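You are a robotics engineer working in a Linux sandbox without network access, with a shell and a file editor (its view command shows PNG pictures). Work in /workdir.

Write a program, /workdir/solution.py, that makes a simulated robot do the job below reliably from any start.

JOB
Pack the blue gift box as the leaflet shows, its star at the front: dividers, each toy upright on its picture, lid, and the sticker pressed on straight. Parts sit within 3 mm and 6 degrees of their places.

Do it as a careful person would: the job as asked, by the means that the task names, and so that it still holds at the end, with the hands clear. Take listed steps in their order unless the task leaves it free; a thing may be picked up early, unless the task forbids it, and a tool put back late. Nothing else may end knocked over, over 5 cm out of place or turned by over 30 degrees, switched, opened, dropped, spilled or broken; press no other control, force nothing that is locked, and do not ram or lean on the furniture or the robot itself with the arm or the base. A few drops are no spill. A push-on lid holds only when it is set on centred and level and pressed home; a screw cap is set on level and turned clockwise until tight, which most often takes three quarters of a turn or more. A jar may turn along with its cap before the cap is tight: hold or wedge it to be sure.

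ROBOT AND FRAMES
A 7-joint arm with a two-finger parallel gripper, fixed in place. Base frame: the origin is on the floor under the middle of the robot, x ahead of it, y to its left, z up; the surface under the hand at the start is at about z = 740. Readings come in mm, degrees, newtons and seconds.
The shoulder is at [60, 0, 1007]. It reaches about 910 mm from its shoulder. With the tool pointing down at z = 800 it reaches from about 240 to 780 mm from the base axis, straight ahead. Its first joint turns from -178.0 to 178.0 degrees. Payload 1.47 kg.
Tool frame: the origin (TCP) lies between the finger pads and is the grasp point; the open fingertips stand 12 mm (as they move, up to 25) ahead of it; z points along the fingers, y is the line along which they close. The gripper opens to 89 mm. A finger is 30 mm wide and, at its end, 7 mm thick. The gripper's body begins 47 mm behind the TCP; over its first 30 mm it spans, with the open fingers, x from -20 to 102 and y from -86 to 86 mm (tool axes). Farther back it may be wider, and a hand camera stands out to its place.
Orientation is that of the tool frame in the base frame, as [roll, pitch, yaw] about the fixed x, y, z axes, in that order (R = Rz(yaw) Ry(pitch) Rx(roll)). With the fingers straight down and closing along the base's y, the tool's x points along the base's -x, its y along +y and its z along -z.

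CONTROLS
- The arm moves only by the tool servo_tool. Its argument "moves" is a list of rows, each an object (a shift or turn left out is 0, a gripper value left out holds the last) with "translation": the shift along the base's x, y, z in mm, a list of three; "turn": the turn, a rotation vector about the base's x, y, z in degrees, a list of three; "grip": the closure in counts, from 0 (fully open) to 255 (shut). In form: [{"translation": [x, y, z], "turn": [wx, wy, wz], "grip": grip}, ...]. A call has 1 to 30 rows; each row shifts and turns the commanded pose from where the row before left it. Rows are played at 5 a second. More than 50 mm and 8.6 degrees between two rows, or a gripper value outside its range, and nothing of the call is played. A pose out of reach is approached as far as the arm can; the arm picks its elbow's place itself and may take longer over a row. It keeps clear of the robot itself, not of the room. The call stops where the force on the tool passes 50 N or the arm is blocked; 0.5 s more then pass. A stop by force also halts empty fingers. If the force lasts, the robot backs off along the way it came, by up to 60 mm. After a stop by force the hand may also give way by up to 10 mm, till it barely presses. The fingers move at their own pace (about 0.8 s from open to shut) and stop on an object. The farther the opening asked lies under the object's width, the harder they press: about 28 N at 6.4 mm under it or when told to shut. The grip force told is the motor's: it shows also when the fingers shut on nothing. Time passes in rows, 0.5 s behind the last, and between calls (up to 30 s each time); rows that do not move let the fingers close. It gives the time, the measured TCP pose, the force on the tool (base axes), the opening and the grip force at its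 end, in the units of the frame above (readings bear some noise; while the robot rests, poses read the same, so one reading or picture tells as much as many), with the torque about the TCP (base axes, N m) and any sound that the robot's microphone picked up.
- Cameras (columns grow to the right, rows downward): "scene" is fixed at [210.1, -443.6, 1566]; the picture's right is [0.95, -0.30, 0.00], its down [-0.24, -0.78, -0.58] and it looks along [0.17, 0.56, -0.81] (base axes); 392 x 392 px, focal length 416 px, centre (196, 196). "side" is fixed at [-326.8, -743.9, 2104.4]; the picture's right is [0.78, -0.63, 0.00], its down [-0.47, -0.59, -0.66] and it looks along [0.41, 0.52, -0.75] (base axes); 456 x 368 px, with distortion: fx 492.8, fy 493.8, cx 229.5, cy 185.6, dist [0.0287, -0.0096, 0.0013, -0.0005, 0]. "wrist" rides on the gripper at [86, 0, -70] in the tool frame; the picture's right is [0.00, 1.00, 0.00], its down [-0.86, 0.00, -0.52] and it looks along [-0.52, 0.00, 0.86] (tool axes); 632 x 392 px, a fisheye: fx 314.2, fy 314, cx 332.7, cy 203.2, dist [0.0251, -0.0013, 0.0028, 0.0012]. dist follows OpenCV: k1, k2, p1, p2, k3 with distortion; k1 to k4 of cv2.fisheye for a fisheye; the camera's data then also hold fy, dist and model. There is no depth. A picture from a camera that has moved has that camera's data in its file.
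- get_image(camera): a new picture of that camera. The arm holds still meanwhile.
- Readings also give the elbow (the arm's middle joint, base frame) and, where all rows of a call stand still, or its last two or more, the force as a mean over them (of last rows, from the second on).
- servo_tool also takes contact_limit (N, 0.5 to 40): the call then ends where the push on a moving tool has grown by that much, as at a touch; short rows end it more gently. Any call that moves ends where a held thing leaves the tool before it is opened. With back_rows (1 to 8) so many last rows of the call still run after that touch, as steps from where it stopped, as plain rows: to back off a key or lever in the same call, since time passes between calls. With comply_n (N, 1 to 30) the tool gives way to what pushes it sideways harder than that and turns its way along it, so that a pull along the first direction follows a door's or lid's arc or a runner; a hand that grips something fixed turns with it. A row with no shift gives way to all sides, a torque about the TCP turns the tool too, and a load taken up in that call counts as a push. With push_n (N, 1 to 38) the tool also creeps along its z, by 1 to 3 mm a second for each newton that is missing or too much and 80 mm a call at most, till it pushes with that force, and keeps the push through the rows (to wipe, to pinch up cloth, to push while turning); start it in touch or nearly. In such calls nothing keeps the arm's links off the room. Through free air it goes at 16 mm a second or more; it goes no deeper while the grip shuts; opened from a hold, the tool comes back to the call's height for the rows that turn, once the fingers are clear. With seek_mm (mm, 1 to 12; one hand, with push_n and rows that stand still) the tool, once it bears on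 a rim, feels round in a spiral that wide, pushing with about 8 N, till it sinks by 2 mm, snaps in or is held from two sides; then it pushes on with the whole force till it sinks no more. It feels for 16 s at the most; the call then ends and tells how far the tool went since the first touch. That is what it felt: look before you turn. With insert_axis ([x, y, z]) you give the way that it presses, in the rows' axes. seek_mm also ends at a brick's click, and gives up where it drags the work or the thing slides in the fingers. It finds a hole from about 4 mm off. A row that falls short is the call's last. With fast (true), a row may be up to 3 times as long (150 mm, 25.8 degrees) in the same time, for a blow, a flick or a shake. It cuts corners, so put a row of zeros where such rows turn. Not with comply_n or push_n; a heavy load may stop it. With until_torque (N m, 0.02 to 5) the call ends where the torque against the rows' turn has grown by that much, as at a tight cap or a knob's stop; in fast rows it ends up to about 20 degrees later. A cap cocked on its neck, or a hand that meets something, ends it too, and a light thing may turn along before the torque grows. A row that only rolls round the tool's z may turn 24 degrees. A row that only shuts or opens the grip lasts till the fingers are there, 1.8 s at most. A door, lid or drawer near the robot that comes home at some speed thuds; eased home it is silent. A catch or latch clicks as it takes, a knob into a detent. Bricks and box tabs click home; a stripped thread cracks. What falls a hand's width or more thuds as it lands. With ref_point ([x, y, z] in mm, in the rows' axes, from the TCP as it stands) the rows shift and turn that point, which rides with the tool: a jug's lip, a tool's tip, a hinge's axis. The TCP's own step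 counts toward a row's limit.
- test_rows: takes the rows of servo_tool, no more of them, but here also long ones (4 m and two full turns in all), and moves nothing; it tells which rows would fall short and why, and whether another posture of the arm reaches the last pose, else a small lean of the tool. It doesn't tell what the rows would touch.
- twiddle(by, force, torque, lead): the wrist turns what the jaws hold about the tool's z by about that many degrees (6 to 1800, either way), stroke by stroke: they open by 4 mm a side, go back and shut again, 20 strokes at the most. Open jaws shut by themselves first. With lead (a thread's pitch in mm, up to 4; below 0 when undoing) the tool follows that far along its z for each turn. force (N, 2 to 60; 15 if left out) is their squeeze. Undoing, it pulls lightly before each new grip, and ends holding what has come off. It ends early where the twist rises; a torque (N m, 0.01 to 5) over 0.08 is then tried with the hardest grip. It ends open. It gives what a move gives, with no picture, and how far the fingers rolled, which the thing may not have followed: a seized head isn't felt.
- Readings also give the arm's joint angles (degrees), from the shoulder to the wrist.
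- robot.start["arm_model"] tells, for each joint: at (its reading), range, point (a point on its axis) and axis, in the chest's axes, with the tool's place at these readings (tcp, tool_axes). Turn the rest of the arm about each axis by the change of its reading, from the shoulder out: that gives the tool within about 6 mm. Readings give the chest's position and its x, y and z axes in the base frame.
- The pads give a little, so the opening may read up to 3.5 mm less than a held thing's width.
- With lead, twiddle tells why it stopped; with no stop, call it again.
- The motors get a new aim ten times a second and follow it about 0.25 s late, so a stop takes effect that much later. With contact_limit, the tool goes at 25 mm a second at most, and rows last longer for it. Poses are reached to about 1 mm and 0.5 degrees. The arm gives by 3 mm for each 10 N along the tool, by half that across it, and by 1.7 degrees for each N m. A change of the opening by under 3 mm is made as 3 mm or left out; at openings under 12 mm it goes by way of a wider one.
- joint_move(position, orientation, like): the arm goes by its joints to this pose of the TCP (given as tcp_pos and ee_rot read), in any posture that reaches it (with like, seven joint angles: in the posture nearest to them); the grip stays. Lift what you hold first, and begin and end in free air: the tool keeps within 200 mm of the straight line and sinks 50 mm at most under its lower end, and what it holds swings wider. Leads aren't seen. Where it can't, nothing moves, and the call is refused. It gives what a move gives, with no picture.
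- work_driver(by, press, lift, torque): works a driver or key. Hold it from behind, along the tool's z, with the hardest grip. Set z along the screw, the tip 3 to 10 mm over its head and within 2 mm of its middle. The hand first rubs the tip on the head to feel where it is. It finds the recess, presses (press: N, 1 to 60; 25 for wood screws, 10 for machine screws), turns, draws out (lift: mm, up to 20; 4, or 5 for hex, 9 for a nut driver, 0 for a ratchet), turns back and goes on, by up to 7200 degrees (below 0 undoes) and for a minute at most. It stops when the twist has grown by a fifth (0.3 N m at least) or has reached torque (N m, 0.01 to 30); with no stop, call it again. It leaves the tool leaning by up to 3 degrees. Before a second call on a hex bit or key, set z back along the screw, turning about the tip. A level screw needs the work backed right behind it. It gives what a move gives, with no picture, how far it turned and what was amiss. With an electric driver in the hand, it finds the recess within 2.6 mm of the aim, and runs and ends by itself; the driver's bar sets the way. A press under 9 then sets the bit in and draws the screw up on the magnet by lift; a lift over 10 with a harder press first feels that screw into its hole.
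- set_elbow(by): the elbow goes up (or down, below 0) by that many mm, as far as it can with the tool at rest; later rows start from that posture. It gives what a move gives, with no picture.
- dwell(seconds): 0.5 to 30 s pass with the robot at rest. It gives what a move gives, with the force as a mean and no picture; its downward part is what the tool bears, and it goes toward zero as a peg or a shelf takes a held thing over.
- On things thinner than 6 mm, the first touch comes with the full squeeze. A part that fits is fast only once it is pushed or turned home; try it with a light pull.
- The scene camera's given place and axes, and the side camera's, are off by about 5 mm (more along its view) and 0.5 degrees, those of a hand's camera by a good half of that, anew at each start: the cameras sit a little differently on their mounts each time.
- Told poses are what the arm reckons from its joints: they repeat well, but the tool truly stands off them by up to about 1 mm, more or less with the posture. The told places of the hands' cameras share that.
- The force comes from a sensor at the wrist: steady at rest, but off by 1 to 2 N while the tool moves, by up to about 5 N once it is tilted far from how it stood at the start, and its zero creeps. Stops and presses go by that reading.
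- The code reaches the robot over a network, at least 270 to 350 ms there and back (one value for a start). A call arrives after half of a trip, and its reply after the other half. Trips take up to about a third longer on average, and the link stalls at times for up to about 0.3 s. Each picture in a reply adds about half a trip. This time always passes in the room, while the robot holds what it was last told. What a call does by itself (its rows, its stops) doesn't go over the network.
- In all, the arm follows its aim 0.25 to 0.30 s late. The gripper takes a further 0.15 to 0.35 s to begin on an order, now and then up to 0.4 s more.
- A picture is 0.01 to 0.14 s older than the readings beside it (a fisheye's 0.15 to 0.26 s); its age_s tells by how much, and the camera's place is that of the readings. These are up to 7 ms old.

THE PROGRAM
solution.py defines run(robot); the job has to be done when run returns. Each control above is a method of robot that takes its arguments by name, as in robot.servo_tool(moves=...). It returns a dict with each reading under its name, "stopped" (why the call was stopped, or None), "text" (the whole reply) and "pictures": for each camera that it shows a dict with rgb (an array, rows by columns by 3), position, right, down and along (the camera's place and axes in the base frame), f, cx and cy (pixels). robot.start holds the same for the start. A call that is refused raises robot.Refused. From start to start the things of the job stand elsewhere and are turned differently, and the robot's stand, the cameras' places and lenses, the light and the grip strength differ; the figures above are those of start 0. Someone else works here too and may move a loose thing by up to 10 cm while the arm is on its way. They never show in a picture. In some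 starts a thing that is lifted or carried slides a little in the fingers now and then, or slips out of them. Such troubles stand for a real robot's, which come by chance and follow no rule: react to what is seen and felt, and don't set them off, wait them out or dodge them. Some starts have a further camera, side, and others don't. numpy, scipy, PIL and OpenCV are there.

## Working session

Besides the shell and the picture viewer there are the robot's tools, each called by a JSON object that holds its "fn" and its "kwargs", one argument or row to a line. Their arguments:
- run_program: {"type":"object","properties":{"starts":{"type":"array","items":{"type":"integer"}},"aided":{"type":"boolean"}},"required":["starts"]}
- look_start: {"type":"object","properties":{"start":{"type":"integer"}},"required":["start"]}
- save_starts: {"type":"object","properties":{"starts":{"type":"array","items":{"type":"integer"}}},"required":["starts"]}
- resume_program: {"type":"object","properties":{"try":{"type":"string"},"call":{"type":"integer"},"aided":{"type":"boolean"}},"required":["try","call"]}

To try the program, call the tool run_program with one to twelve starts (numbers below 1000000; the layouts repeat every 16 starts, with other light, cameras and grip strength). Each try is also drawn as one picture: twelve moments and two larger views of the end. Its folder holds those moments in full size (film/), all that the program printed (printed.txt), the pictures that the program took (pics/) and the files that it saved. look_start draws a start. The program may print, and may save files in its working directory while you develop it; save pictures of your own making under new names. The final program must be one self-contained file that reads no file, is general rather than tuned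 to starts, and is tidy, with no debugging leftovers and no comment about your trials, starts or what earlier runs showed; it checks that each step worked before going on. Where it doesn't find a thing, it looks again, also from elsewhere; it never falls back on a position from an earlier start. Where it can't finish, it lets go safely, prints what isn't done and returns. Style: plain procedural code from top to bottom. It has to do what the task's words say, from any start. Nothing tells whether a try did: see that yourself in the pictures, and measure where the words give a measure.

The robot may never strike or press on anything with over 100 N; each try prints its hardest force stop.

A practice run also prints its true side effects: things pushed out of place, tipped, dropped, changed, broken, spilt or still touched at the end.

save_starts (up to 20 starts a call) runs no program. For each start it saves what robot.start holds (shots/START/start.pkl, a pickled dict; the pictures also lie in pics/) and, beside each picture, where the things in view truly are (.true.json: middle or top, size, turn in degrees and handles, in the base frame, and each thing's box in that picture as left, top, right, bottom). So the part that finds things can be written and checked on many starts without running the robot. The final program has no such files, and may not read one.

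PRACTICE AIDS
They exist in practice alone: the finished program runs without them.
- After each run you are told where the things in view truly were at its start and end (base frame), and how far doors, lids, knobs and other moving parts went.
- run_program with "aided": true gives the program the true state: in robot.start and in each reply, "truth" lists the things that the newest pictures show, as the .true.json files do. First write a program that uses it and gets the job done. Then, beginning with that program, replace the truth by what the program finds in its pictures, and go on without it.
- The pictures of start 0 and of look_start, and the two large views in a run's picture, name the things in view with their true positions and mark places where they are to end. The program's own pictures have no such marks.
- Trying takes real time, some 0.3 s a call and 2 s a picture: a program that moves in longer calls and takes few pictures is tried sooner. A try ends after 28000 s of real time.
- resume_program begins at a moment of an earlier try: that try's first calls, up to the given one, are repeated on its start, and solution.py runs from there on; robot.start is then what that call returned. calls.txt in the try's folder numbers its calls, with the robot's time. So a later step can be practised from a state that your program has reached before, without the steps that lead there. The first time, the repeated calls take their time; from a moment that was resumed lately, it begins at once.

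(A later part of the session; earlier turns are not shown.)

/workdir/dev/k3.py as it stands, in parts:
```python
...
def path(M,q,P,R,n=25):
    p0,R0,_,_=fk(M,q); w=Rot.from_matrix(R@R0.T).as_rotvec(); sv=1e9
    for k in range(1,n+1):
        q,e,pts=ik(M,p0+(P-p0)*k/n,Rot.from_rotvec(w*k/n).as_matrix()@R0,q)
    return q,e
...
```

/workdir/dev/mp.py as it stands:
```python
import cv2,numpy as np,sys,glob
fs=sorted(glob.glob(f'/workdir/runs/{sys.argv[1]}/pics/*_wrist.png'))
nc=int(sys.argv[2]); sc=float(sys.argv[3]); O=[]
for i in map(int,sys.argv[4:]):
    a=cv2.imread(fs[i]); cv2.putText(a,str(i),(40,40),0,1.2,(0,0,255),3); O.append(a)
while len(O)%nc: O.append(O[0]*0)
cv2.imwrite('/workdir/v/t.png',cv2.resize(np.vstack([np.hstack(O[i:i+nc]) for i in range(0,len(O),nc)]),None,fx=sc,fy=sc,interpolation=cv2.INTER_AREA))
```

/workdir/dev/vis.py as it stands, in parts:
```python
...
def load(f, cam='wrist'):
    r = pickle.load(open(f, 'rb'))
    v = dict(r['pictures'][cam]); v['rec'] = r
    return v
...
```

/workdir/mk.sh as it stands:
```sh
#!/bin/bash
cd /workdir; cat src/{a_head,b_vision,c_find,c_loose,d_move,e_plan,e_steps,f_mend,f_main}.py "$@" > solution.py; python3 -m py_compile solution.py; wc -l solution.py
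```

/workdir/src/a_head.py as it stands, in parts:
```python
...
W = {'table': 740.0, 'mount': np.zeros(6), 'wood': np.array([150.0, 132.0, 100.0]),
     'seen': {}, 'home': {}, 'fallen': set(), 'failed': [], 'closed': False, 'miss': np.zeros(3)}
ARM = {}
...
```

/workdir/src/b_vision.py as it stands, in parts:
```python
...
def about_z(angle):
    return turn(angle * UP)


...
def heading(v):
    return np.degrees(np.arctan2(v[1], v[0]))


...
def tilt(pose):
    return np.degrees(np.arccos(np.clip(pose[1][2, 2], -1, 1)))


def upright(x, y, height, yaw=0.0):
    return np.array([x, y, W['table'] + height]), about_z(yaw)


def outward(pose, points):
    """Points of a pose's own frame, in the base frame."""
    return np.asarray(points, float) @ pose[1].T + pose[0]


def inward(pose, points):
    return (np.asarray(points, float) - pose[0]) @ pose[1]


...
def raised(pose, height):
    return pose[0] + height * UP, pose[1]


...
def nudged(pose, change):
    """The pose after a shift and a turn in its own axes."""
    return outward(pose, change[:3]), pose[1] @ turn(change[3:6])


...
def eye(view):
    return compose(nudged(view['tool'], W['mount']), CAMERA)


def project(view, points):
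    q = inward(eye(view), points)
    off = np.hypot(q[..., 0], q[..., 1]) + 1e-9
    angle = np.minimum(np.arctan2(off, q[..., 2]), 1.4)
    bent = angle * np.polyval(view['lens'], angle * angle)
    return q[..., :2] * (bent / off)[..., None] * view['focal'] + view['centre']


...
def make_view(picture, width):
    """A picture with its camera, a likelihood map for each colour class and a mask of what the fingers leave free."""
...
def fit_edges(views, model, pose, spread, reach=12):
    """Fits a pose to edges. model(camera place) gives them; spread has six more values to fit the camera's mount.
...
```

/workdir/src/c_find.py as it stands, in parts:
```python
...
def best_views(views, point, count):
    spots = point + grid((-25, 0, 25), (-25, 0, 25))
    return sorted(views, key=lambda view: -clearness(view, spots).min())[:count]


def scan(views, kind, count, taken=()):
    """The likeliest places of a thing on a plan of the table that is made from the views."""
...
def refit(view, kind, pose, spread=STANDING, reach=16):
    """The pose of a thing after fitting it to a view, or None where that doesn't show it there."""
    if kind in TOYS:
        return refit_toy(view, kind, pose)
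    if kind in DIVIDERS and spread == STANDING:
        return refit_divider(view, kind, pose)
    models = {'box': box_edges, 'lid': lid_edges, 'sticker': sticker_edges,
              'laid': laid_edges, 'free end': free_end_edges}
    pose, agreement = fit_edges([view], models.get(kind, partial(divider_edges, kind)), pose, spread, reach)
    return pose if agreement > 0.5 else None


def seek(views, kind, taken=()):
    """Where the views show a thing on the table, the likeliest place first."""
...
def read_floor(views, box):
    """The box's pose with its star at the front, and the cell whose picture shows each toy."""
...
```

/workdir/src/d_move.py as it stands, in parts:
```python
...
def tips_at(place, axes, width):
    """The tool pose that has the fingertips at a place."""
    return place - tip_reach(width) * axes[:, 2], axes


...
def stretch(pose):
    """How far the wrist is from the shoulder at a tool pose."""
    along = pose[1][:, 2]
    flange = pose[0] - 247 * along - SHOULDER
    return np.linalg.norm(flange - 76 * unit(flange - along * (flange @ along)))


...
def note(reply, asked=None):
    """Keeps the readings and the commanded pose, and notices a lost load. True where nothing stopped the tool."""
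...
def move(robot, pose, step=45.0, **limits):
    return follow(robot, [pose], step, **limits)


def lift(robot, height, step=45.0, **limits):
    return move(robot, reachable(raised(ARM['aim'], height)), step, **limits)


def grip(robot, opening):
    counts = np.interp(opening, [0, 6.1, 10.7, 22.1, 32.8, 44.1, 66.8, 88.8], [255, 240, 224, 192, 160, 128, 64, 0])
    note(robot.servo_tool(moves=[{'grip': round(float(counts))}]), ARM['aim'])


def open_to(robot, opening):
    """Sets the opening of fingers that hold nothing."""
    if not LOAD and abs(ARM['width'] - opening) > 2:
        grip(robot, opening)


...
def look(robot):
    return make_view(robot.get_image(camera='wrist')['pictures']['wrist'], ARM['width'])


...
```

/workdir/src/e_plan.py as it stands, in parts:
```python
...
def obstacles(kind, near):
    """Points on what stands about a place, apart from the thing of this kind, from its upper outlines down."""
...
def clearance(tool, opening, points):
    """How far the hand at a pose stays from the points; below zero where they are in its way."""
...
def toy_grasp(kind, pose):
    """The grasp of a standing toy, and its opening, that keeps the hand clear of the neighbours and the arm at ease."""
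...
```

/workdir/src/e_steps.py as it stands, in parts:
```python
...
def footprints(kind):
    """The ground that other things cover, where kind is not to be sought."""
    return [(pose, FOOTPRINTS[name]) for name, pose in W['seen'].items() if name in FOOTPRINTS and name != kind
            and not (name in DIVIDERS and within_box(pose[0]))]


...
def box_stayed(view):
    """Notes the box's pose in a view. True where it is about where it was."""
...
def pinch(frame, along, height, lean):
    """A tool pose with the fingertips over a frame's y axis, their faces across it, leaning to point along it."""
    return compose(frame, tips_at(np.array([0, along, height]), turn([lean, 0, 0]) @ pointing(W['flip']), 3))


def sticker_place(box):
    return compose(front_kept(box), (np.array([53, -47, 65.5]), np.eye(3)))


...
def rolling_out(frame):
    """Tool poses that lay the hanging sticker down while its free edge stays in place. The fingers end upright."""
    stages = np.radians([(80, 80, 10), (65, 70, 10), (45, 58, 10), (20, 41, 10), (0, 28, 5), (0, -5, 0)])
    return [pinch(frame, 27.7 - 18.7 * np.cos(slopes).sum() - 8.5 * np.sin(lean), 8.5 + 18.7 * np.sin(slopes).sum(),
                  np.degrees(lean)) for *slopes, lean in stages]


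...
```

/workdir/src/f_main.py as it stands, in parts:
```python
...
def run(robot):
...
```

View /workdir/v/t.png

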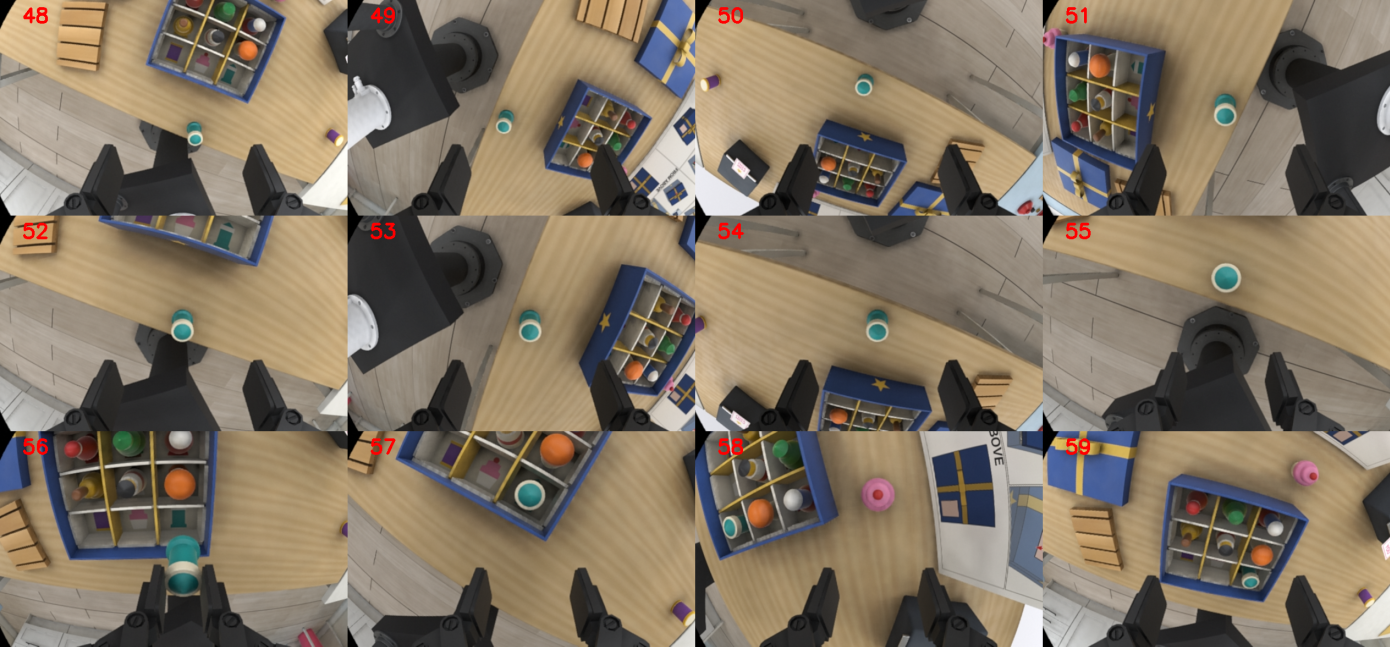

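View /workdir/v/a.png

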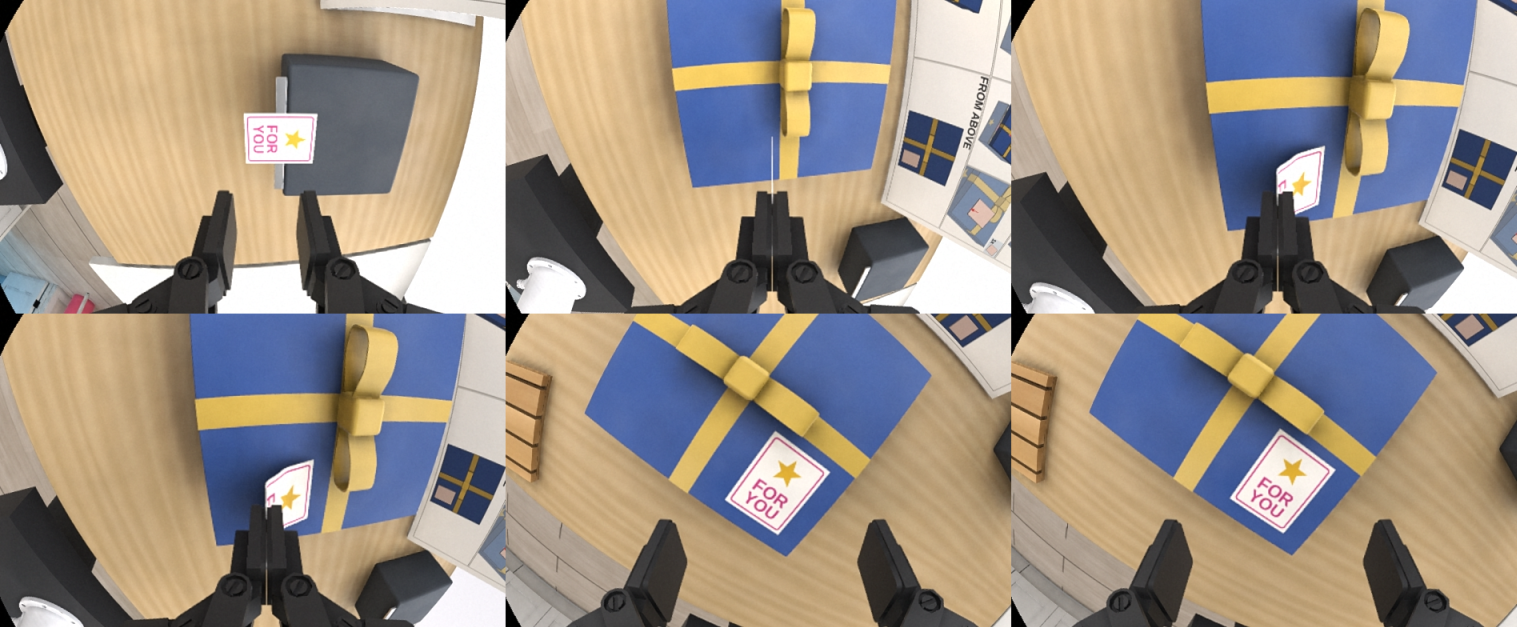

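```bash
cd /workdir && cat > dev/off.py <<'EOF'
import sys, json, glob, numpy as np, cv2
sys.path.insert(0,'/workdir'); import solution as S; W=S.W
np.set_printoptions(precision=1,suppress=True)
def V(f,w=88.8):
    p=json.load(open(f[:-3]+'json')); p['rgb']=cv2.imread(f)[:,:,::-1].copy(); return S.make_view(p,w)
def files(run): return sorted(glob.glob(f'/workdir/runs/{run}/pics/*_wrist.png'))
def study(run, rest=True):
    W['mount']=np.zeros(6); W['seen'].clear(); W['home'].clear(); W['closed']=False
    fs=files(run)[1:]
    W['survey']=[V(f) for f in fs[:6]]; box=S.seek(W['survey'],'box',[])[0][0]; views=[V(f) for f in fs[6:12]]
    box,a=S.fit_edges(views,S.box_edges,box,(15,15,5,0,0,5,4,4,4,.4,.4,.4),16); W['mount']=np.zeros(6)
    box,a=S.fit_edges(views,S.box_edges,S.raised(box,740-box[0][2]),(15,15,0,0,0,5,4,4,4,.4,.4,.4),16)
    W['seen']['box'],W['cells']=S.read_floor(views+W['survey'],box)
    if rest:
        W['seen']['leaflet']=S.nudged(S.scan(views+W['survey'],'leaflet',1)[0][0],150*np.eye(6)[1])
        for kind in ['lid','sticker',*S.TOYS,*S.DIVIDERS]:
            f=S.seek(W['survey']+(views if kind in S.TOYS else []),kind,S.footprints(kind)); W['seen'][kind]=W['home'][kind]=f[0][0]
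    return views
EOF
cat > /tmp/a.py <<'EOF'
import sys; sys.path.insert(0,'/workdir/dev')
from off import *
views=study('096_start1054')
for k,p in W['seen'].items(): print(k,p[0],round(S.heading(p[1][:,0])),end='; ')
print([(p[0],round(S.heading(p[1][:,0])),round(s,2)) for p,s in S.scan(views+W['survey'],'leaflet',3)])
P=W['seen']['cupcake']; print(S.inward(W['seen']['leaflet'],P[0]))
for k in list(W['seen']):
    if k in S.TOYS and k not in('cupcake','drum') or k in S.DIVIDERS: del W['seen'][k]
g,o=S.toy_grasp('cupcake',P); A=S.obstacles('cupcake',g[0]); print(g[0],S.tilt(g),o,S.clearance(g,o,A),S.stretch(g))
c=[S.clearance(g,o,a[None]) for a in A]; print(A[np.argmin(c)])
EOF
python3 /tmp/a.py; grep -h -A8 -i '"leaflet"' shots/14/pics/*scene.true.json shots/110/pics/*scene.true.json | tr -d ' \n' | cut -c1-400
```

```text
box [297.2 489.1 740. ] -41; leaflet [519.5 772.4 740. ] -48; lid [170.3 744.  739.4] 135; sticker [432.  534.  815.5] -60; skittle [422.5 397.  766. ] 0; tree [459.  339.5 766. ] 0; rocket [509.5 492.  766. ] 0; bell [391. 181. 766.] 0; lighthouse [235. 621. 766.] 0; toadstool [351. 326. 766.] 0; drum [563. 177. 766.] 0; cupcake [440.5 547.  766. ] 0; tower [200. 387. 766.] 0; back divider [ 57. 585. 781.] 148; front divider [ 90. 645. 781.] 148; right divider [ 33. 558. 781.] 148; left divider [ 69. 615. 781.] 148; [(array([408., 672., 740.]), -48, np.float64(2.26)), (array([390., 693., 740.]), -48, np.float64(2.18)), (array([426., 651., 740.]), -48, np.float64(2.17))]
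[ 114.6 -209.5   26. ]
[438.3 545.5 802.8] 173.99999999999991 30.05 -9.680616087297192 565.2268870106788
[454.2 551.5 806.5]
```

```bash
cd /workdir && cat > /tmp/a.py <<'EOF'
import sys,os; sys.path.insert(0,'/workdir/dev')
from off import *
from multiprocessing import Pool
def one(run):
    try:
        views=study(run,False)
        W['seen']['leaflet']=S.nudged(S.scan(views+W['survey'],'leaflet',1)[0][0],150*np.eye(6)[1])
        W['seen']['lid']=S.seek(W['survey'],'lid',S.footprints('lid'))[0][0]
        o=[]
        for p,s in S.scan(W['survey'],'sticker',3,S.footprints('sticker')):
            near=S.best_views(W['survey'],p[0],2)
            q,a=S.fit_edges(near,S.sticker_edges,p,(15,15,2,0,0,8),10)
            q1,a1=S.fit_edges(near[:1],S.sticker_edges,p,S.STANDING,10)
            o.append(f"{p[0][:2].round().astype(int)} {s:.2f}/{a:.2f}/{a1:.2f}")
        return run[4:]+' '+' '.join(o)
    except Exception as e: return run+repr(e)
runs=[os.path.basename(d) for d in sorted(glob.glob('/workdir/runs/09[56]_*')+glob.glob('/workdir/runs/081_*'))]
with Pool(2) as P:
    for l in P.map(one,runs): print(l)
EOF
OMP_NUM_THREADS=1 python3 /tmp/a.py; python3 dev/mp.py 096_start1054 3 0.6 1 2 3 4 5 6
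```

```text
start1010 [516 441] 0.86/0.84/0.87 [-162  198] 0.60/0.15/0.15 [318 306] 0.56/0.00/0.00
081_start1011IndexError('list index out of range')
start1012 [483 402] 0.84/0.98/0.99 [396 495] 0.68/0.11/0.00 [-168  195] 0.61/0.18/0.18
start1013 [510   0] 0.90/0.74/0.80 [288 321] 0.73/0.04/0.07 [-165  201] 0.57/0.18/0.18
start1014 [618  27] 0.89/0.95/0.88 [498 357] 0.62/0.02/0.05 [495 387] 0.59/0.00/0.00
start1015 [564 -21] 0.89/0.85/0.78 [-165  189] 0.58/0.20/0.18 [387 -18] 0.53/0.05/0.10
start1016 [591 -27] 0.92/0.77/0.80 [-165  186] 0.60/0.13/0.15 [ 345 -204] 0.59/0.00/0.00
start1017 [ 540 -147] 0.92/0.88/0.87 [-168  189] 0.56/0.18/0.17 [261 -57] 0.54/0.13/0.33
start1018 [600 447] 0.84/1.00/0.83 [315 273] 0.62/0.00/0.00 [-168  192] 0.59/0.18/0.20
start1019 [537 327] 0.84/0.79/0.00 [-168  198] 0.62/0.21/0.20 [-195  312] 0.57/0.38/0.38
start1021 [540 411] 0.85/0.94/0.00 [-168  198] 0.58/0.16/0.17 [-198  315] 0.54/0.37/0.37
start1037 [540 411] 0.75/0.82/0.00 [462 198] 0.53/0.00/0.00 [477 174] 0.50/0.00/0.00
start1040 [ 609 -117] 0.90/0.95/0.94 [345 282] 0.60/0.02/0.05 [327 303] 0.52/0.00/0.00
start1041 [ 477 -117] 0.89/0.82/0.73 [-168  192] 0.54/0.13/0.13 [-159  159] 0.49/0.21/0.21
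start1042 [519 441] 0.90/0.88/0.93 [-168  198] 0.56/0.18/0.18 [324 300] 0.56/0.00/0.00
095_start1043IndexError('list index out of range')
start1044 [483 402] 0.91/0.90/0.88 [396 495] 0.68/0.01/0.00 [-165  192] 0.60/0.15/0.16
start1045 [510   0] 0.90/0.93/0.96 [288 321] 0.73/0.00/0.00 [315 327] 0.53/0.00/0.00
start1046 [621  27] 0.91/0.79/0.90 [498 360] 0.63/0.00/0.00 [495 387] 0.59/0.03/0.05
start1047 [564 -21] 0.90/0.89/0.93 [-168  189] 0.57/0.13/0.12 [387 -18] 0.53/0.07/0.07
start1048 [591 -27] 0.83/1.00/1.00 [ 345 -204] 0.59/0.00/0.00 [261 -54] 0.52/0.12/0.35
start1049 [ 537 -147] 0.93/0.93/0.85 [264 -57] 0.52/0.12/0.35 [363   9] 0.51/0.00/0.00
start1050 [597 447] 0.83/1.00/0.93 [309 279] 0.65/0.00/0.00 [-168  195] 0.58/0.12/0.13
start1051 [537 324] 0.83/1.00/1.00 [-171  192] 0.59/0.20/0.18 [-45 306] 0.54/0.27/0.38
start1052 [582 -81] 0.89/0.93/0.96 [309 168] 0.64/0.00/0.00 [-168  195] 0.54/0.12/0.13
start1053 [543 411] 0.79/0.92/0.00 [-168  189] 0.58/0.10/0.10 [276 -63] 0.54/0.20/0.39
start1054 [432 534] 0.60/0.27/0.26 [567 396] 0.60/0.00/0.00 [405 519] 0.60/0.26/0.26
start1055 [537 -57] 0.89/0.88/0.87 [-168  207] 0.51/0.15/0.15 [564 -75] 0.49/0.29/0.24
```

View /workdir/v/t.png

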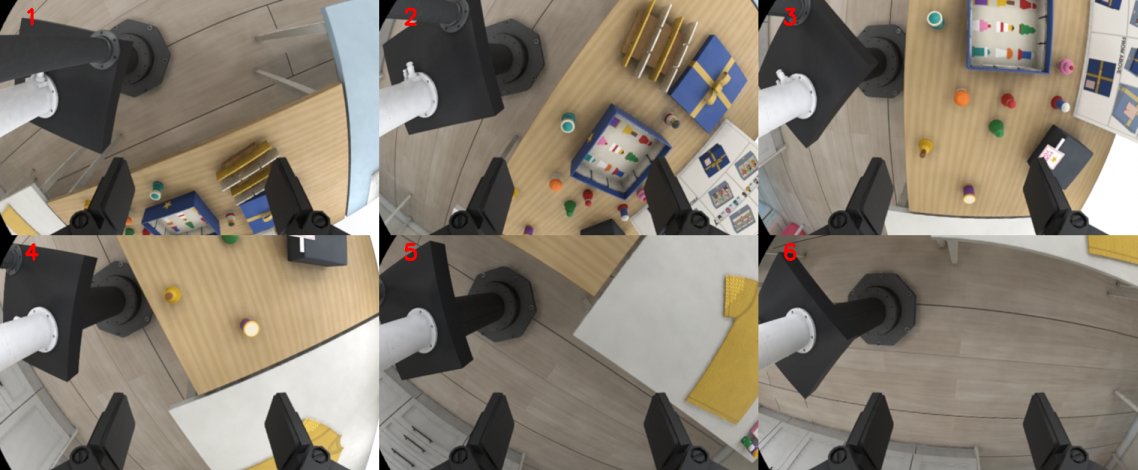

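```bash
cd /workdir && cat > /tmp/b.py <<'EOF'
import sys,os,pickle; sys.path.insert(0,'/workdir/dev')
from off import *
from multiprocessing import Pool
END={1040:(486,163,-89),1041:(448,189,-75),1042:(250,559,-51),1043:(274,564,-43),1044:(226,529,-51),1045:(476,306,28),1046:(523,241,178),1047:(449,275,-86),1048:(506,285,-95),1049:(499,160,-83),1050:(332,513,54),1051:(270,495,59),1052:(457,262,-87),1053:(290,545,43),1055:(481,245,-91)}
def one(run):
    try:
        study(run,False)
    except Exception as e: return run,repr(e),None
    x,y,yaw=END[int(run[-4:])]; W['closed']=True; W['seen']['box']=S.upright(x,y,0,yaw); fs=files(run); o=[]
    for f in fs[-6:-2]:
        v=V(f,0); b=S.refit(v,'box',W['seen']['box'])
        if b is None or v['tool'][0][2]>900: continue
        place=S.sticker_place(b)
        tips=S.inward(place,S.outward(v['tool'],(0,0,25.4)))
        if tips[2]>45: continue
        seen=S.refit(v,'free end',S.nudged(place,28*np.eye(6)[1]),(6,6,0,15,0,1),24)
        o.append(f"tips {tips} end {S.inward(place,seen[0])[:2]-[0,28]} sl {np.degrees(np.arcsin((place[1].T@seen[1])[2,1])):.0f}")
    for f in fs[-2:]:
        v=V(f); b=S.refit(v,'box',W['seen']['box']); place=S.sticker_place(b); s=S.refit(v,'laid',place); o.append(f"{S.inward(place,s[0])[:2]}")
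    return run,' | '.join(o[-3:]),W['mount']
runs=[os.path.basename(d) for d in sorted(glob.glob('/workdir/runs/09[56]_*')) if '1054' not in d]
with Pool(2) as P:
    R=P.map(one,runs)
for r,l,m in R: print(r[-4:],l,None if m is None else m[:3])
pickle.dump({r:m for r,l,m in R},open('/tmp/mounts.pkl','wb'))
EOF
OMP_NUM_THREADS=1 python3 /tmp/b.py
```

```text
multiprocessing.pool.RemoteTraceback: 
"""
Traceback (most recent call last):
  File "/tmp/b.py", line 19, in one
    v=V(f); b=S.refit(v,'box',W['seen']['box']); place=S.sticker_place(b); s=S.refit(v,'laid',place); o.append(f"{S.inward(place,s[0])[:2]}")
                                                                                                                                 ~^^^
TypeError: 'NoneType' object is not subscriptable
"""

The above exception was the direct cause of the following exception:

Traceback (most recent call last):
  File "/tmp/b.py", line 23, in <module>
    R=P.map(one,runs)
TypeError: 'NoneType' object is not subscriptable
```

```bash
cd /workdir && sed -i 's/o.append(f"{S.inward(place,s\[0\])\[:2\]}")/o.append(f"{s and S.inward(place,s[0])[:2]}")/; s/v=V(f); b=S.refit(v,.box.,W\[.seen.\]\[.box.\]); place/v=V(f); b=S.refit(v,"box",W["seen"]["box"]) or W["seen"]["box"]; place/' /tmp/b.py && OMP_NUM_THREADS=1 python3 /tmp/b.py
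```

```text
1040 tips [ 2.  -5.9 26.7] end [ 0.6 -3.5] sl -2 | [ 0.7 -1.2] | [ 0.8 -1.3] [ 3.5  1.1 -1.8]
1041 tips [ 1.  -4.6 26. ] end [-0.1 -2.5] sl -1 | [0.5 0.2] | [0.5 0.2] [ 0.9 -0.9 -1.1]
1042 tips [-0.6 -6.5 26.2] end [ 0.7 -2.8] sl 3 | [ 0.6 -0.4] | [ 0.6 -0.4] [ 0.1  0.  -0.9]
1043 IndexError('list index out of range') None
1044 tips [-0.9 -6.6 25.7] end [ 0.3 -2. ] sl 5 | [ 0.1 -0.6] | [ 0.1 -0.7] [-0.8 -1.9 -0.4]
1045 tips [ 1.  -5.1 26.2] end [-0.2 -2.4] sl 3 | [ 1.  -1.3] | [ 1.1 -1.4] [ 1.5  1.6 -3. ]
1046 tips [-0.6 -6.  26.2] end [-0.6 -2.2] sl 2 | [0. 0.] | [0. 0.] [0.3 0.9 1.4]
1047 tips [-1.6 -5.  26.5] end [-0.5 -1.1] sl 1 | [ 0.5 -0.2] | [ 0.6 -0.4] [ 1.5  1.8 -2.9]
1048 tips [-0.3 -5.9 25.9] end [-0.  -1.2] sl 6 | [0.5 3.5] | [0.5 3.5] [ 2.   0.1 -1.8]
1049 tips [-0.7 -5.4 27.4] end [-0.2 -0.8] sl 6 | [-1.4 -0.6] | [-1.4 -0.6] [ 3.4  2.5 -3.4]
1050 tips [ 0.3 -5.1 26.7] end [ 0.3 -0.3] sl 6 | None | [0.6 0.2] [-0.2  1.3 -2.6]
1051 tips [-0.2 -5.8 26.1] end [-0.1 -0.5] sl 5 | [0.6 0.5] | [0.5 0.5] [ 2.6 -0.6 -0.9]
1052 tips [ 0.4 -6.3 26.1] end [ 0.1 -1.5] sl 4 | [-0.1 -0.6] | [-0.2 -0.6] [-1.2  1.1  1.7]
1053 tips [ 0.3 -5.7 27.1] end [ 0.5 -3. ] sl -1 | [ 0.8 -1.1] | [ 0.7 -1.2] [ 1.6  0.1 -2.6]
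1055 tips [-1.4 -5.7 26.9] end [-0.5 -1.1] sl 4 | [ 0.1 -0.2] | [ 0.1 -0.2] [-4.  -1.1  6.5]
```

```bash
cd /workdir && python3 - <<'EOF'
import pickle
m=pickle.load(open('/tmp/mounts.pkl','rb'))['096_start1048']
open('dev/pr8.py','w').write(f'''


def _show(robot, tag, r0=None):
    r = robot.get_image(camera='wrist'); T = {{t['name']: t for t in r['truth']}}
    s, l = T.get('gift sticker'), T.get('ribboned lid')
    R = about_z(-95.0); P = sticker_place(W['seen']['box'])
    print(tag, 'tips', inward(P, outward(ARM['pose'], (0, 0, 25.4))).round(1), 'lid', l['centre'][:2], 'st', ((np.array(s['centre']) - l['centre']) @ R - [53, -47, 0])[:2].round(1), s['foot_top_z'], r['contact_force'])


def run(robot):
    note(robot.start); W.update(mount=np.array({m.tolist()}), closed=True, flip=0); W['seen']['box'] = upright(506, 285, 0, -95)
    W['flip'] = 0 if pinch(W['seen']['box'], 0, 0, 0)[1][:, 1] @ ARM['pose'][1][:, 1] > 0 else 180
    view = look(robot); box_stayed(view); place = sticker_place(W['seen']['box'])
    frame = outward(place, (inward(place, ARM['aim'][0])[0], 0, 0)), place[1]
    _show(robot, 'start')
    for k in (4, 5):
        move(robot, rolling_out(frame)[k], 2, contact_limit=3); _show(robot, k)
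    grip(robot, 13); _show(robot, 'open')
    lift(robot, -18, 1, contact_limit=6); _show(robot, 'press')
    open_to(robot, 50); _show(robot, 'wide')
    lift(robot, 28, 10); _show(robot, 'up')
''')
EOF
./mk.sh dev/pr8.py; cat > /tmp/a.py <<'EOF'
import sys; sys.path.insert(0,'/workdir/dev')
from off import *
fs=files('095_start1043'); print(len(fs)); Vs=[V(f) for f in fs[1:7]]
print([(p[0],round(S.heading(p[1][:,0])),round(s,2)) for p,s in S.scan(Vs,'box',3)], S.seek(Vs,'box',[]))
print([v['tool'][0] for v in [V(f) for f in fs[1:22]]])
EOF
python3 /tmp/a.py
```

```text
1980 solution.py
79
[(array([276., 552., 795.]), 138, np.float64(0.84)), (array([237., 819., 795.]), 48, np.float64(0.69)), (array([378., 684., 795.]), 42, np.float64(0.67))] []
[array([ 389.5, -276.2, 1054.6]), array([ 483.4,  -74.1, 1055.3]), array([ 464. ,  147.8, 1054.9]), array([ 336.2,  329.9, 1054.9]), array([ 134.1,  423.9, 1055. ]), array([ -87. ,  404.4, 1055.2]), array([ -87. ,  404.4, 1055.2]), array([ 134.7,  423.5, 1055. ]), array([ 336.3,  329.7, 1054.8]), array([ 464.1,  147.6, 1054.9]), array([ 484.1,  -74. , 1054.9]), array([ 389.2, -276. , 1055.1]), array([222.3, 544.4, 929.9]), array([307.7, 539.9, 866.4]), array([294.4, 601.4, 930. ]), array([ 299.7,  616.3, 1009.7]), array([243.5, 564.4, 966.2]), array([307.9, 510.8, 929.4]), array([293.3, 602.3, 930.5]), array([ 41.8, 592.9, 879.1]), array([295.6, 567.4, 879.5])]
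```

{"fn": "resume_program", "kwargs": {
  "try": "096_start1048",
  "call": 464,
  "aided": true
}}

```text
start 1048: the program crashed; ended at 847 s after 2 calls; force stops 0; side effects: tb label is still touched; picture: runs/097_start1048/film.png
truly, at the start (base frame, mm): toy gift box middle [502.0, 278.0, 771.0], turned -96.0 degrees; long divider middle [330.0, 536.0, 763.0], turned -82.0 degrees; short divider middle [296.0, 531.0, 763.0], turned -82.0 degrees; long divider middle [397.0, 546.0, 763.0], turned -82.0 degrees; short divider middle [363.0, 541.0, 763.0], turned -82.0 degrees; wooden skittle middle [600.0, 86.0, 766.0], turned -174.0 degrees; wooden tree middle [313.0, 152.0, 766.0], turned 140.0 degrees; wooden rocket middle [316.0, 354.0, 766.0], turned -98.0 degrees; wooden bell middle [395.0, 46.0, 766.0], turned 126.0 degrees; wooden lighthouse middle [490.0, -126.0, 766.0], turned 26.0 degrees; wooden toadstool middle [308.0, 216.0, 766.0], turned -3.0 degrees; wooden drum middle [351.0, -74.0, 763.0], turned 168.0 degrees; wooden cupcake middle [348.0, -203.0, 766.0], turned -98.0 degrees; wooden tower middle [506.0, 94.0, 766.0], turned 84.0 degrees; ribboned lid middle [530.0, 542.0, 762.0], turned -92.0 degrees; gift sticker middle [593.0, -28.0, 816.0], turned -97.0 degrees
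truly, at the end (base frame, mm): toy gift box middle [505.0, 284.0, 771.0], turned -95.0 degrees; long divider middle [529.0, 281.0, 762.0], turned -95.0 degrees; short divider middle [507.0, 311.0, 762.0], turned 175.0 degrees; long divider middle [480.0, 286.0, 762.0], turned -95.0 degrees; short divider middle [502.0, 256.0, 762.0], turned 175.0 degrees; wooden skittle middle [559.0, 334.0, 770.0], turned 96.0 degrees; wooden tree middle [553.0, 280.0, 770.0], turned 110.0 degrees; wooden rocket middle [547.0, 225.0, 770.0], turned -157.0 degrees; wooden bell middle [509.0, 340.0, 770.0], turned -159.0 degrees; wooden lighthouse middle [503.0, 283.0, 770.0], turned 41.0 degrees; wooden toadstool middle [500.0, 229.0, 770.0], turned 42.0 degrees; wooden drum middle [461.0, 343.0, 767.0], turned -176.0 degrees; wooden cupcake middle [456.0, 288.0, 770.0], turned -68.0 degrees; wooden tower middle [450.0, 233.0, 770.0], turned 69.0 degrees; ribboned lid middle [505.0, 284.0, 806.0], turned -95.0 degrees; gift sticker middle [461.0, 235.0, 824.0], turned -95.0 degrees
Traceback (most recent call last):
  File "solution.py", line 1974, in run
    _show(robot, 'start')
    ~~~~~^^^^^^^^^^^^^^^^
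  File "solution.py", line 1966, in _show
    print(tag, 'tips', inward(P, outward(ARM['pose'], (0, 0, 25.4))).round(1), 'lid', l['centre'][:2], 'st', ((np.array(s['centre']) - l['centre']) @ R - [53, -47, 0])[:2].round(1), s['foot_top_z'], r['contact_force'])
                                                                                                                                                                                                       ~^^^^^^^^^^^^^^^^^
KeyError: 'contact_force'
```

```bash
cd /workdir && sed -i "s/, r\['contact_force'\])/)/" dev/pr8.py && ./mk.sh dev/pr8.py; cat > /tmp/a.py <<'EOF'
import sys; sys.path.insert(0,'/workdir/dev')
from off import *
fs=files('095_start1043')
for Vs in ([V(f) for f in fs[1:7]],[V(f) for f in fs[7:13]]):
    pose=S.scan(Vs,'box',1)[0][0]; near=S.best_views(Vs,pose[0],2); print([[i for i,v in enumerate(Vs) if v is n] for n in near],[(S.project(v,pose[0])) for v in near], pose[0], S.heading(pose[1][:,0]))
    base=S.outward(pose,(0,0,740-pose[0][2]))
    for yaw in (0,90):
        for vs in (near,near[:1],near[1:]):
            p,a=S.fit_edges(vs,S.box_edges,(base,pose[1]@S.about_z(yaw)),(15,15,2,0,0,8),14); print(yaw,p[0],round(a,2),end='; ')
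    print()
EOF
python3 /tmp/a.py
```

```text
1980 solution.py
[[0], [1]] [array([ -14.7, -123.6]), array([ 117.8, -206. ])] [276. 552. 795.] 138.0
0 [276. 552. 740.] 0.0; 0 [276. 552. 740.] 0.0; 0 [276. 552. 740.] 0.0; 90 [276. 552. 740.] 0.0; 90 [276. 552. 740.] 0.0; 90 [276. 552. 740.] 0.0; 
[[0], [1]] [array([340.1, 382.1]), array([448.1, 242.3])] [276. 552. 795.] 138.0
0 [274.9 551.8 741. ] 0.81; 0 [277.  551.1 740.2] 0.71; 0 [275.  552.1 740.2] 0.9; 90 [273.3 561.9 744.6] 0.35; 90 [280.8 554.  741.9] 0.3; 90 [276.3 551.1 739.5] 0.25; 
```

{"fn": "resume_program", "kwargs": {
  "try": "096_start1048",
  "call": 464,
  "aided": true
}}

```text
start 1048: the program ran to its end; ended at 862 s after 14 calls; force stops 0; side effects: none; picture: runs/098_start1048/film.png
truly, at the start (base frame, mm): toy gift box middle [502.0, 278.0, 771.0], turned -96.0 degrees; long divider middle [330.0, 536.0, 763.0], turned -82.0 degrees; short divider middle [296.0, 531.0, 763.0], turned -82.0 degrees; long divider middle [397.0, 546.0, 763.0], turned -82.0 degrees; short divider middle [363.0, 541.0, 763.0], turned -82.0 degrees; wooden skittle middle [600.0, 86.0, 766.0], turned -174.0 degrees; wooden tree middle [313.0, 152.0, 766.0], turned 140.0 degrees; wooden rocket middle [316.0, 354.0, 766.0], turned -98.0 degrees; wooden bell middle [395.0, 46.0, 766.0], turned 126.0 degrees; wooden lighthouse middle [490.0, -126.0, 766.0], turned 26.0 degrees; wooden toadstool middle [308.0, 216.0, 766.0], turned -3.0 degrees; wooden drum middle [351.0, -74.0, 763.0], turned 168.0 degrees; wooden cupcake middle [348.0, -203.0, 766.0], turned -98.0 degrees; wooden tower middle [506.0, 94.0, 766.0], turned 84.0 degrees; ribboned lid middle [530.0, 542.0, 762.0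], turned -92.0 degrees; gift sticker middle [593.0, -28.0, 816.0], turned -97.0 degrees
truly, at the end (base frame, mm): toy gift box middle [505.0, 284.0, 771.0], turned -95.0 degrees; ribboned lid middle [505.0, 284.0, 806.0], turned -95.0 degrees; gift sticker middle [453.0, 236.0, 805.0], turned -95.0 degrees; leaflet middle [751.0, 277.0, 873.0], turned -93.0 degrees; card block middle [346.0, 539.0, 747.0], turned 8.0 degrees; label feeder middle [647.0, -35.0, 777.0], turned -97.0 degrees
start tips [-0.1 -6.6 26.4] lid [505.0, 284.0] st [-0.4  7.4] [805.0, 844.0]
4 tips [-0.6 -7.6 16.1] lid [505.0, 284.0] st [-0.4  8.4] [805.0, 833.0]
5 tips [-0.7 -8.7  6.9] lid [505.0, 284.0] st [-0.5  9.4] [805.0, 824.0]
open tips [-0.4 -9.5  5.7] lid [505.0, 284.0] st [-0.2  5.4] [805.0, 823.0]
press tips [-0.3 -8.7 -0.5] lid [505.0, 284.0] st [-0.2  5.4] [805.0, 823.0]
wide tips [-0.2 -8.6 -0.6] lid [505.0, 284.0] st [-0.7 -0.6] [805.0, 806.0]
up tips [-0.5 -9.  27.2] lid [505.0, 284.0] st [-0.7 -0.6] [805.0, 806.0]
```

```bash
cd /workdir && cat > dev/pr7.py <<'EOF'


def run(robot):
    r = robot.start
    print(r['tcp_pos'], r['contact_force'], r['width'], r['stopped'])
    r = robot.get_image(camera='wrist'); T = {t['name']: t for t in r['truth']}
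    s, l = T.get('gift sticker'), T.get('ribboned lid')
    print('lid', l['centre'][:2], 'st', ((np.array(s['centre']) - l['centre']) @ about_z(-95.0) - [53, -47, 0])[:2].round(1), s['foot_top_z'])
EOF
./mk.sh dev/pr7.py
```

```text
1966 solution.py
```

{"fn": "resume_program", "kwargs": {
  "try": "096_start1048",
  "call": 467,
  "aided": true
}}

```text
start 1048: the program ran to its end; ended at 855 s after 1 calls; force stops 0; side effects: tb label is still touched; picture: runs/099_start1048/film.png
truly, at the start (base frame, mm): toy gift box middle [502.0, 278.0, 771.0], turned -96.0 degrees; long divider middle [330.0, 536.0, 763.0], turned -82.0 degrees; short divider middle [296.0, 531.0, 763.0], turned -82.0 degrees; long divider middle [397.0, 546.0, 763.0], turned -82.0 degrees; short divider middle [363.0, 541.0, 763.0], turned -82.0 degrees; wooden skittle middle [600.0, 86.0, 766.0], turned -174.0 degrees; wooden tree middle [313.0, 152.0, 766.0], turned 140.0 degrees; wooden rocket middle [316.0, 354.0, 766.0], turned -98.0 degrees; wooden bell middle [395.0, 46.0, 766.0], turned 126.0 degrees; wooden lighthouse middle [490.0, -126.0, 766.0], turned 26.0 degrees; wooden toadstool middle [308.0, 216.0, 766.0], turned -3.0 degrees; wooden drum middle [351.0, -74.0, 763.0], turned 168.0 degrees; wooden cupcake middle [348.0, -203.0, 766.0], turned -98.0 degrees; wooden tower middle [506.0, 94.0, 766.0], turned 84.0 degrees; ribboned lid middle [530.0, 542.0, 762.0], turned -92.0 degrees; gift sticker middle [593.0, -28.0, 816.0], turned -97.0 degrees
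truly, at the end (base frame, mm): toy gift box middle [505.0, 284.0, 771.0], turned -95.0 degrees; ribboned lid middle [505.0, 284.0, 806.0], turned -95.0 degrees; gift sticker middle [458.0, 235.0, 814.0], turned -95.0 degrees; leaflet middle [751.0, 277.0, 873.0], turned -93.0 degrees; card block middle [346.0, 539.0, 747.0], turned 8.0 degrees; label feeder middle [647.0, -35.0, 777.0], turned -97.0 degrees
[442.4, 236.1, 830.3] [0.3, -0.3, 1.5] 12.7 stopped in row 13: the force on the tool changed by as much as was asked; the commanded pose now lies on the row's line, as far along as the tool got
lid [505.0, 284.0] st [-0.1  4.4] [805.0, 823.0]
```

{"fn": "resume_program", "kwargs": {
  "try": "096_start1048",
  "call": 468,
  "aided": true
}}

```text
start 1048: the program ran to its end; ended at 857 s after 1 calls; force stops 0; side effects: none; picture: runs/100_start1048/film.png
truly, at the start (base frame, mm): toy gift box middle [502.0, 278.0, 771.0], turned -96.0 degrees; long divider middle [330.0, 536.0, 763.0], turned -82.0 degrees; short divider middle [296.0, 531.0, 763.0], turned -82.0 degrees; long divider middle [397.0, 546.0, 763.0], turned -82.0 degrees; short divider middle [363.0, 541.0, 763.0], turned -82.0 degrees; wooden skittle middle [600.0, 86.0, 766.0], turned -174.0 degrees; wooden tree middle [313.0, 152.0, 766.0], turned 140.0 degrees; wooden rocket middle [316.0, 354.0, 766.0], turned -98.0 degrees; wooden bell middle [395.0, 46.0, 766.0], turned 126.0 degrees; wooden lighthouse middle [490.0, -126.0, 766.0], turned 26.0 degrees; wooden toadstool middle [308.0, 216.0, 766.0], turned -3.0 degrees; wooden drum middle [351.0, -74.0, 763.0], turned 168.0 degrees; wooden cupcake middle [348.0, -203.0, 766.0], turned -98.0 degrees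; wooden tower middle [506.0, 94.0, 766.0], turned 84.0 degrees; ribboned lid middle [530.0, 542.0, 762.0], turned -92.0 degrees; gift sticker middle [593.0, -28.0, 816.0], turned -97.0 degrees
truly, at the end (base frame, mm): toy gift box middle [505.0, 284.0, 771.0], turned -95.0 degrees; ribboned lid middle [505.0, 284.0, 806.0], turned -95.0 degrees; gift sticker middle [453.0, 236.0, 805.0], turned -95.0 degrees; leaflet middle [751.0, 277.0, 873.0], turned -93.0 degrees; card block middle [346.0, 539.0, 747.0], turned 8.0 degrees; label feeder middle [647.0, -35.0, 777.0], turned -97.0 degrees
[441.2, 236.3, 829.1] [1.0, 0.2, 0.3] 49.7 None
lid [505.0, 284.0] st [-0.7 -0.6] [805.0, 806.0]
```

{"fn": "resume_program", "kwargs": {
  "try": "096_start1048",
  "call": 469,
  "aided": true
}}

```text
start 1048: the program ran to its end; ended at 858 s after 1 calls; force stops 0; side effects: none; picture: runs/101_start1048/film.png
truly, at the start (base frame, mm): toy gift box middle [502.0, 278.0, 771.0], turned -96.0 degrees; long divider middle [330.0, 536.0, 763.0], turned -82.0 degrees; short divider middle [296.0, 531.0, 763.0], turned -82.0 degrees; long divider middle [397.0, 546.0, 763.0], turned -82.0 degrees; short divider middle [363.0, 541.0, 763.0], turned -82.0 degrees; wooden skittle middle [600.0, 86.0, 766.0], turned -174.0 degrees; wooden tree middle [313.0, 152.0, 766.0], turned 140.0 degrees; wooden rocket middle [316.0, 354.0, 766.0], turned -98.0 degrees; wooden bell middle [395.0, 46.0, 766.0], turned 126.0 degrees; wooden lighthouse middle [490.0, -126.0, 766.0], turned 26.0 degrees; wooden toadstool middle [308.0, 216.0, 766.0], turned -3.0 degrees; wooden drum middle [351.0, -74.0, 763.0], turned 168.0 degrees; wooden cupcake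 middle [348.0, -203.0, 766.0], turned -98.0 degrees; wooden tower middle [506.0, 94.0, 766.0], turned 84.0 degrees; ribboned lid middle [530.0, 542.0, 762.0], turned -92.0 degrees; gift sticker middle [593.0, -28.0, 816.0], turned -97.0 degrees
truly, at the end (base frame, mm): toy gift box middle [505.0, 284.0, 771.0], turned -95.0 degrees; ribboned lid middle [505.0, 284.0, 806.0], turned -95.0 degrees; gift sticker middle [453.0, 236.0, 805.0], turned -95.0 degrees; leaflet middle [751.0, 277.0, 873.0], turned -93.0 degrees; card block middle [346.0, 539.0, 747.0], turned 8.0 degrees; label feeder middle [647.0, -35.0, 777.0], turned -97.0 degrees
[441.8, 236.7, 857.4] [1.0, -0.3, 0.4] 49.7 None
lid [505.0, 284.0] st [-0.7 -0.6] [805.0, 806.0]
```

{"fn": "resume_program", "kwargs": {
  "try": "096_start1048",
  "call": 475,
  "aided": true
}}

```text
start 1048: the program ran to its end; ended at 866 s after 1 calls; force stops 0; side effects: none; picture: runs/102_start1048/film.png
truly, at the start (base frame, mm): toy gift box middle [502.0, 278.0, 771.0], turned -96.0 degrees; long divider middle [330.0, 536.0, 763.0], turned -82.0 degrees; short divider middle [296.0, 531.0, 763.0], turned -82.0 degrees; long divider middle [397.0, 546.0, 763.0], turned -82.0 degrees; short divider middle [363.0, 541.0, 763.0], turned -82.0 degrees; wooden skittle middle [600.0, 86.0, 766.0], turned -174.0 degrees; wooden tree middle [313.0, 152.0, 766.0], turned 140.0 degrees; wooden rocket middle [316.0, 354.0, 766.0], turned -98.0 degrees; wooden bell middle [395.0, 46.0, 766.0], turned 126.0 degrees; wooden lighthouse middle [490.0, -126.0, 766.0], turned 26.0 degrees; wooden toadstool middle [308.0, 216.0, 766.0], turned -3.0 degrees; wooden drum middle [351.0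, -74.0, 763.0], turned 168.0 degrees; wooden cupcake middle [348.0, -203.0, 766.0], turned -98.0 degrees; wooden tower middle [506.0, 94.0, 766.0], turned 84.0 degrees; ribboned lid middle [530.0, 542.0, 762.0], turned -92.0 degrees; gift sticker middle [593.0, -28.0, 816.0], turned -97.0 degrees
truly, at the end (base frame, mm): toy gift box middle [505.0, 284.0, 771.0], turned -95.0 degrees; ribboned lid middle [505.0, 284.0, 806.0], turned -95.0 degrees; gift sticker middle [453.0, 236.0, 805.0], turned -95.0 degrees; leaflet middle [751.0, 277.0, 873.0], turned -93.0 degrees; card block middle [346.0, 539.0, 747.0], turned 8.0 degrees; label feeder middle [647.0, -35.0, 777.0], turned -97.0 degrees
[442.0, 229.3, 867.1] [0.7, -0.3, 0.2] 88.8 None
lid [505.0, 284.0] st [-0.7 -0.6] [805.0, 806.0]
```

```bash
cd /workdir && grep -c get_image runs/096_start1048/calls.txt; ls runs/096_start1048/pics/*_wrist.png | tail -4 | xargs -n1 basename | tr '\n' ' '; ls runs/102_start1048/pics/; tail -48 runs/096_start1048/calls.txt | awk '{printf "%s%s ", $1, substr($4,1,1)}'; python3 - <<'EOF'
import cv2,numpy as np,glob
fs=sorted(glob.glob('/workdir/runs/096_start1048/pics/*_wrist.png'))[-2:]+sorted(glob.glob('/workdir/runs/102_start1048/pics/*_wrist.png'))[-1:]
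cv2.imwrite('/workdir/v/a.png',np.hstack([cv2.resize(cv2.imread(f)[110:320,230:450],None,fx=1.8,fy=1.8,interpolation=cv2.INTER_CUBIC) for f in fs]))
EOF
```

```text
72
513_wrist.png 515_wrist.png 527_wrist.png 572_wrist.png 530_wrist.json
530_wrist.png
531_wrist.json
531_wrist.png
472s 473j 474s 475g 476s 477s 478j 479s 480s 481s 482s 483s 484s 485s 486s 487s 488s 489s 490s 491s 492s 493s 494s 495s 496s 497s 498s 499s 500s 501s 502s 503s 504s 505s 506s 507s 508s 509s 510s 511s 512s 513s 514s 515s 516s 517j 518s 519g 
```

View /workdir/v/a.png

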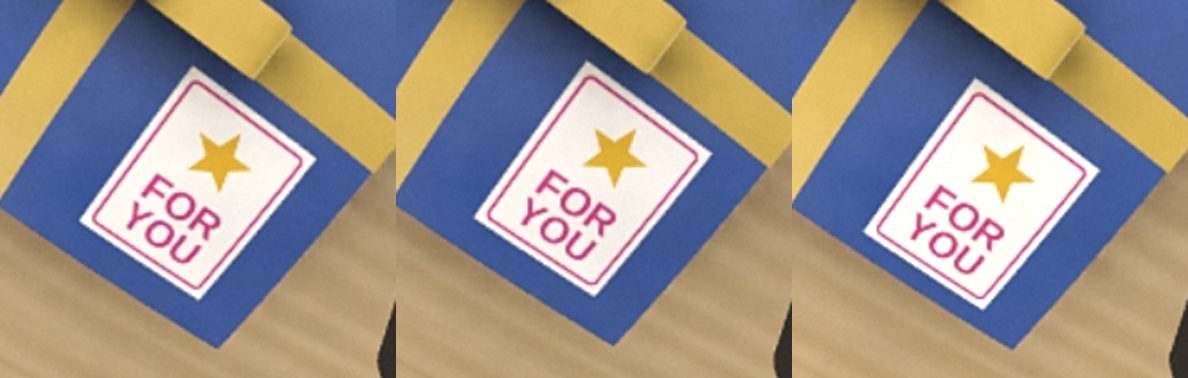

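```bash
cd /workdir && python3 - <<'EOF'
s=open('dev/pr8.py').read()
i=s.index("    W['flip'] = 0 if")
s=s[:i]+'''    lift(robot, 30); _show(robot, 'start')
    P = sticker_place(W['seen']['box'])
    for force, way in ((2, (0, 4, 0)), (4, (0, -4, 0)), (8, (0, 4, 0)), (3, (4, 0, 0))):
        pose = tips_at(P[0], ARM['aim'][1], 0)
        open_to(robot, 0); move(robot, raised(pose, 6)); move(robot, raised(pose, -6), 1, contact_limit=force)
        r = robot.dwell(seconds=0.5); print(r['contact_force'], end=' ')
        move(robot, (ARM['aim'][0] + P[1] @ way, pose[1]), 1)
        r = robot.dwell(seconds=0.5); print(r['contact_force'], end=' ')
        lift(robot, 30, 10); _show(robot, (force, way))
'''
open('dev/pr9.py','w').write(s)
EOF
./mk.sh dev/pr9.py
```

```text
1979 solution.py
```

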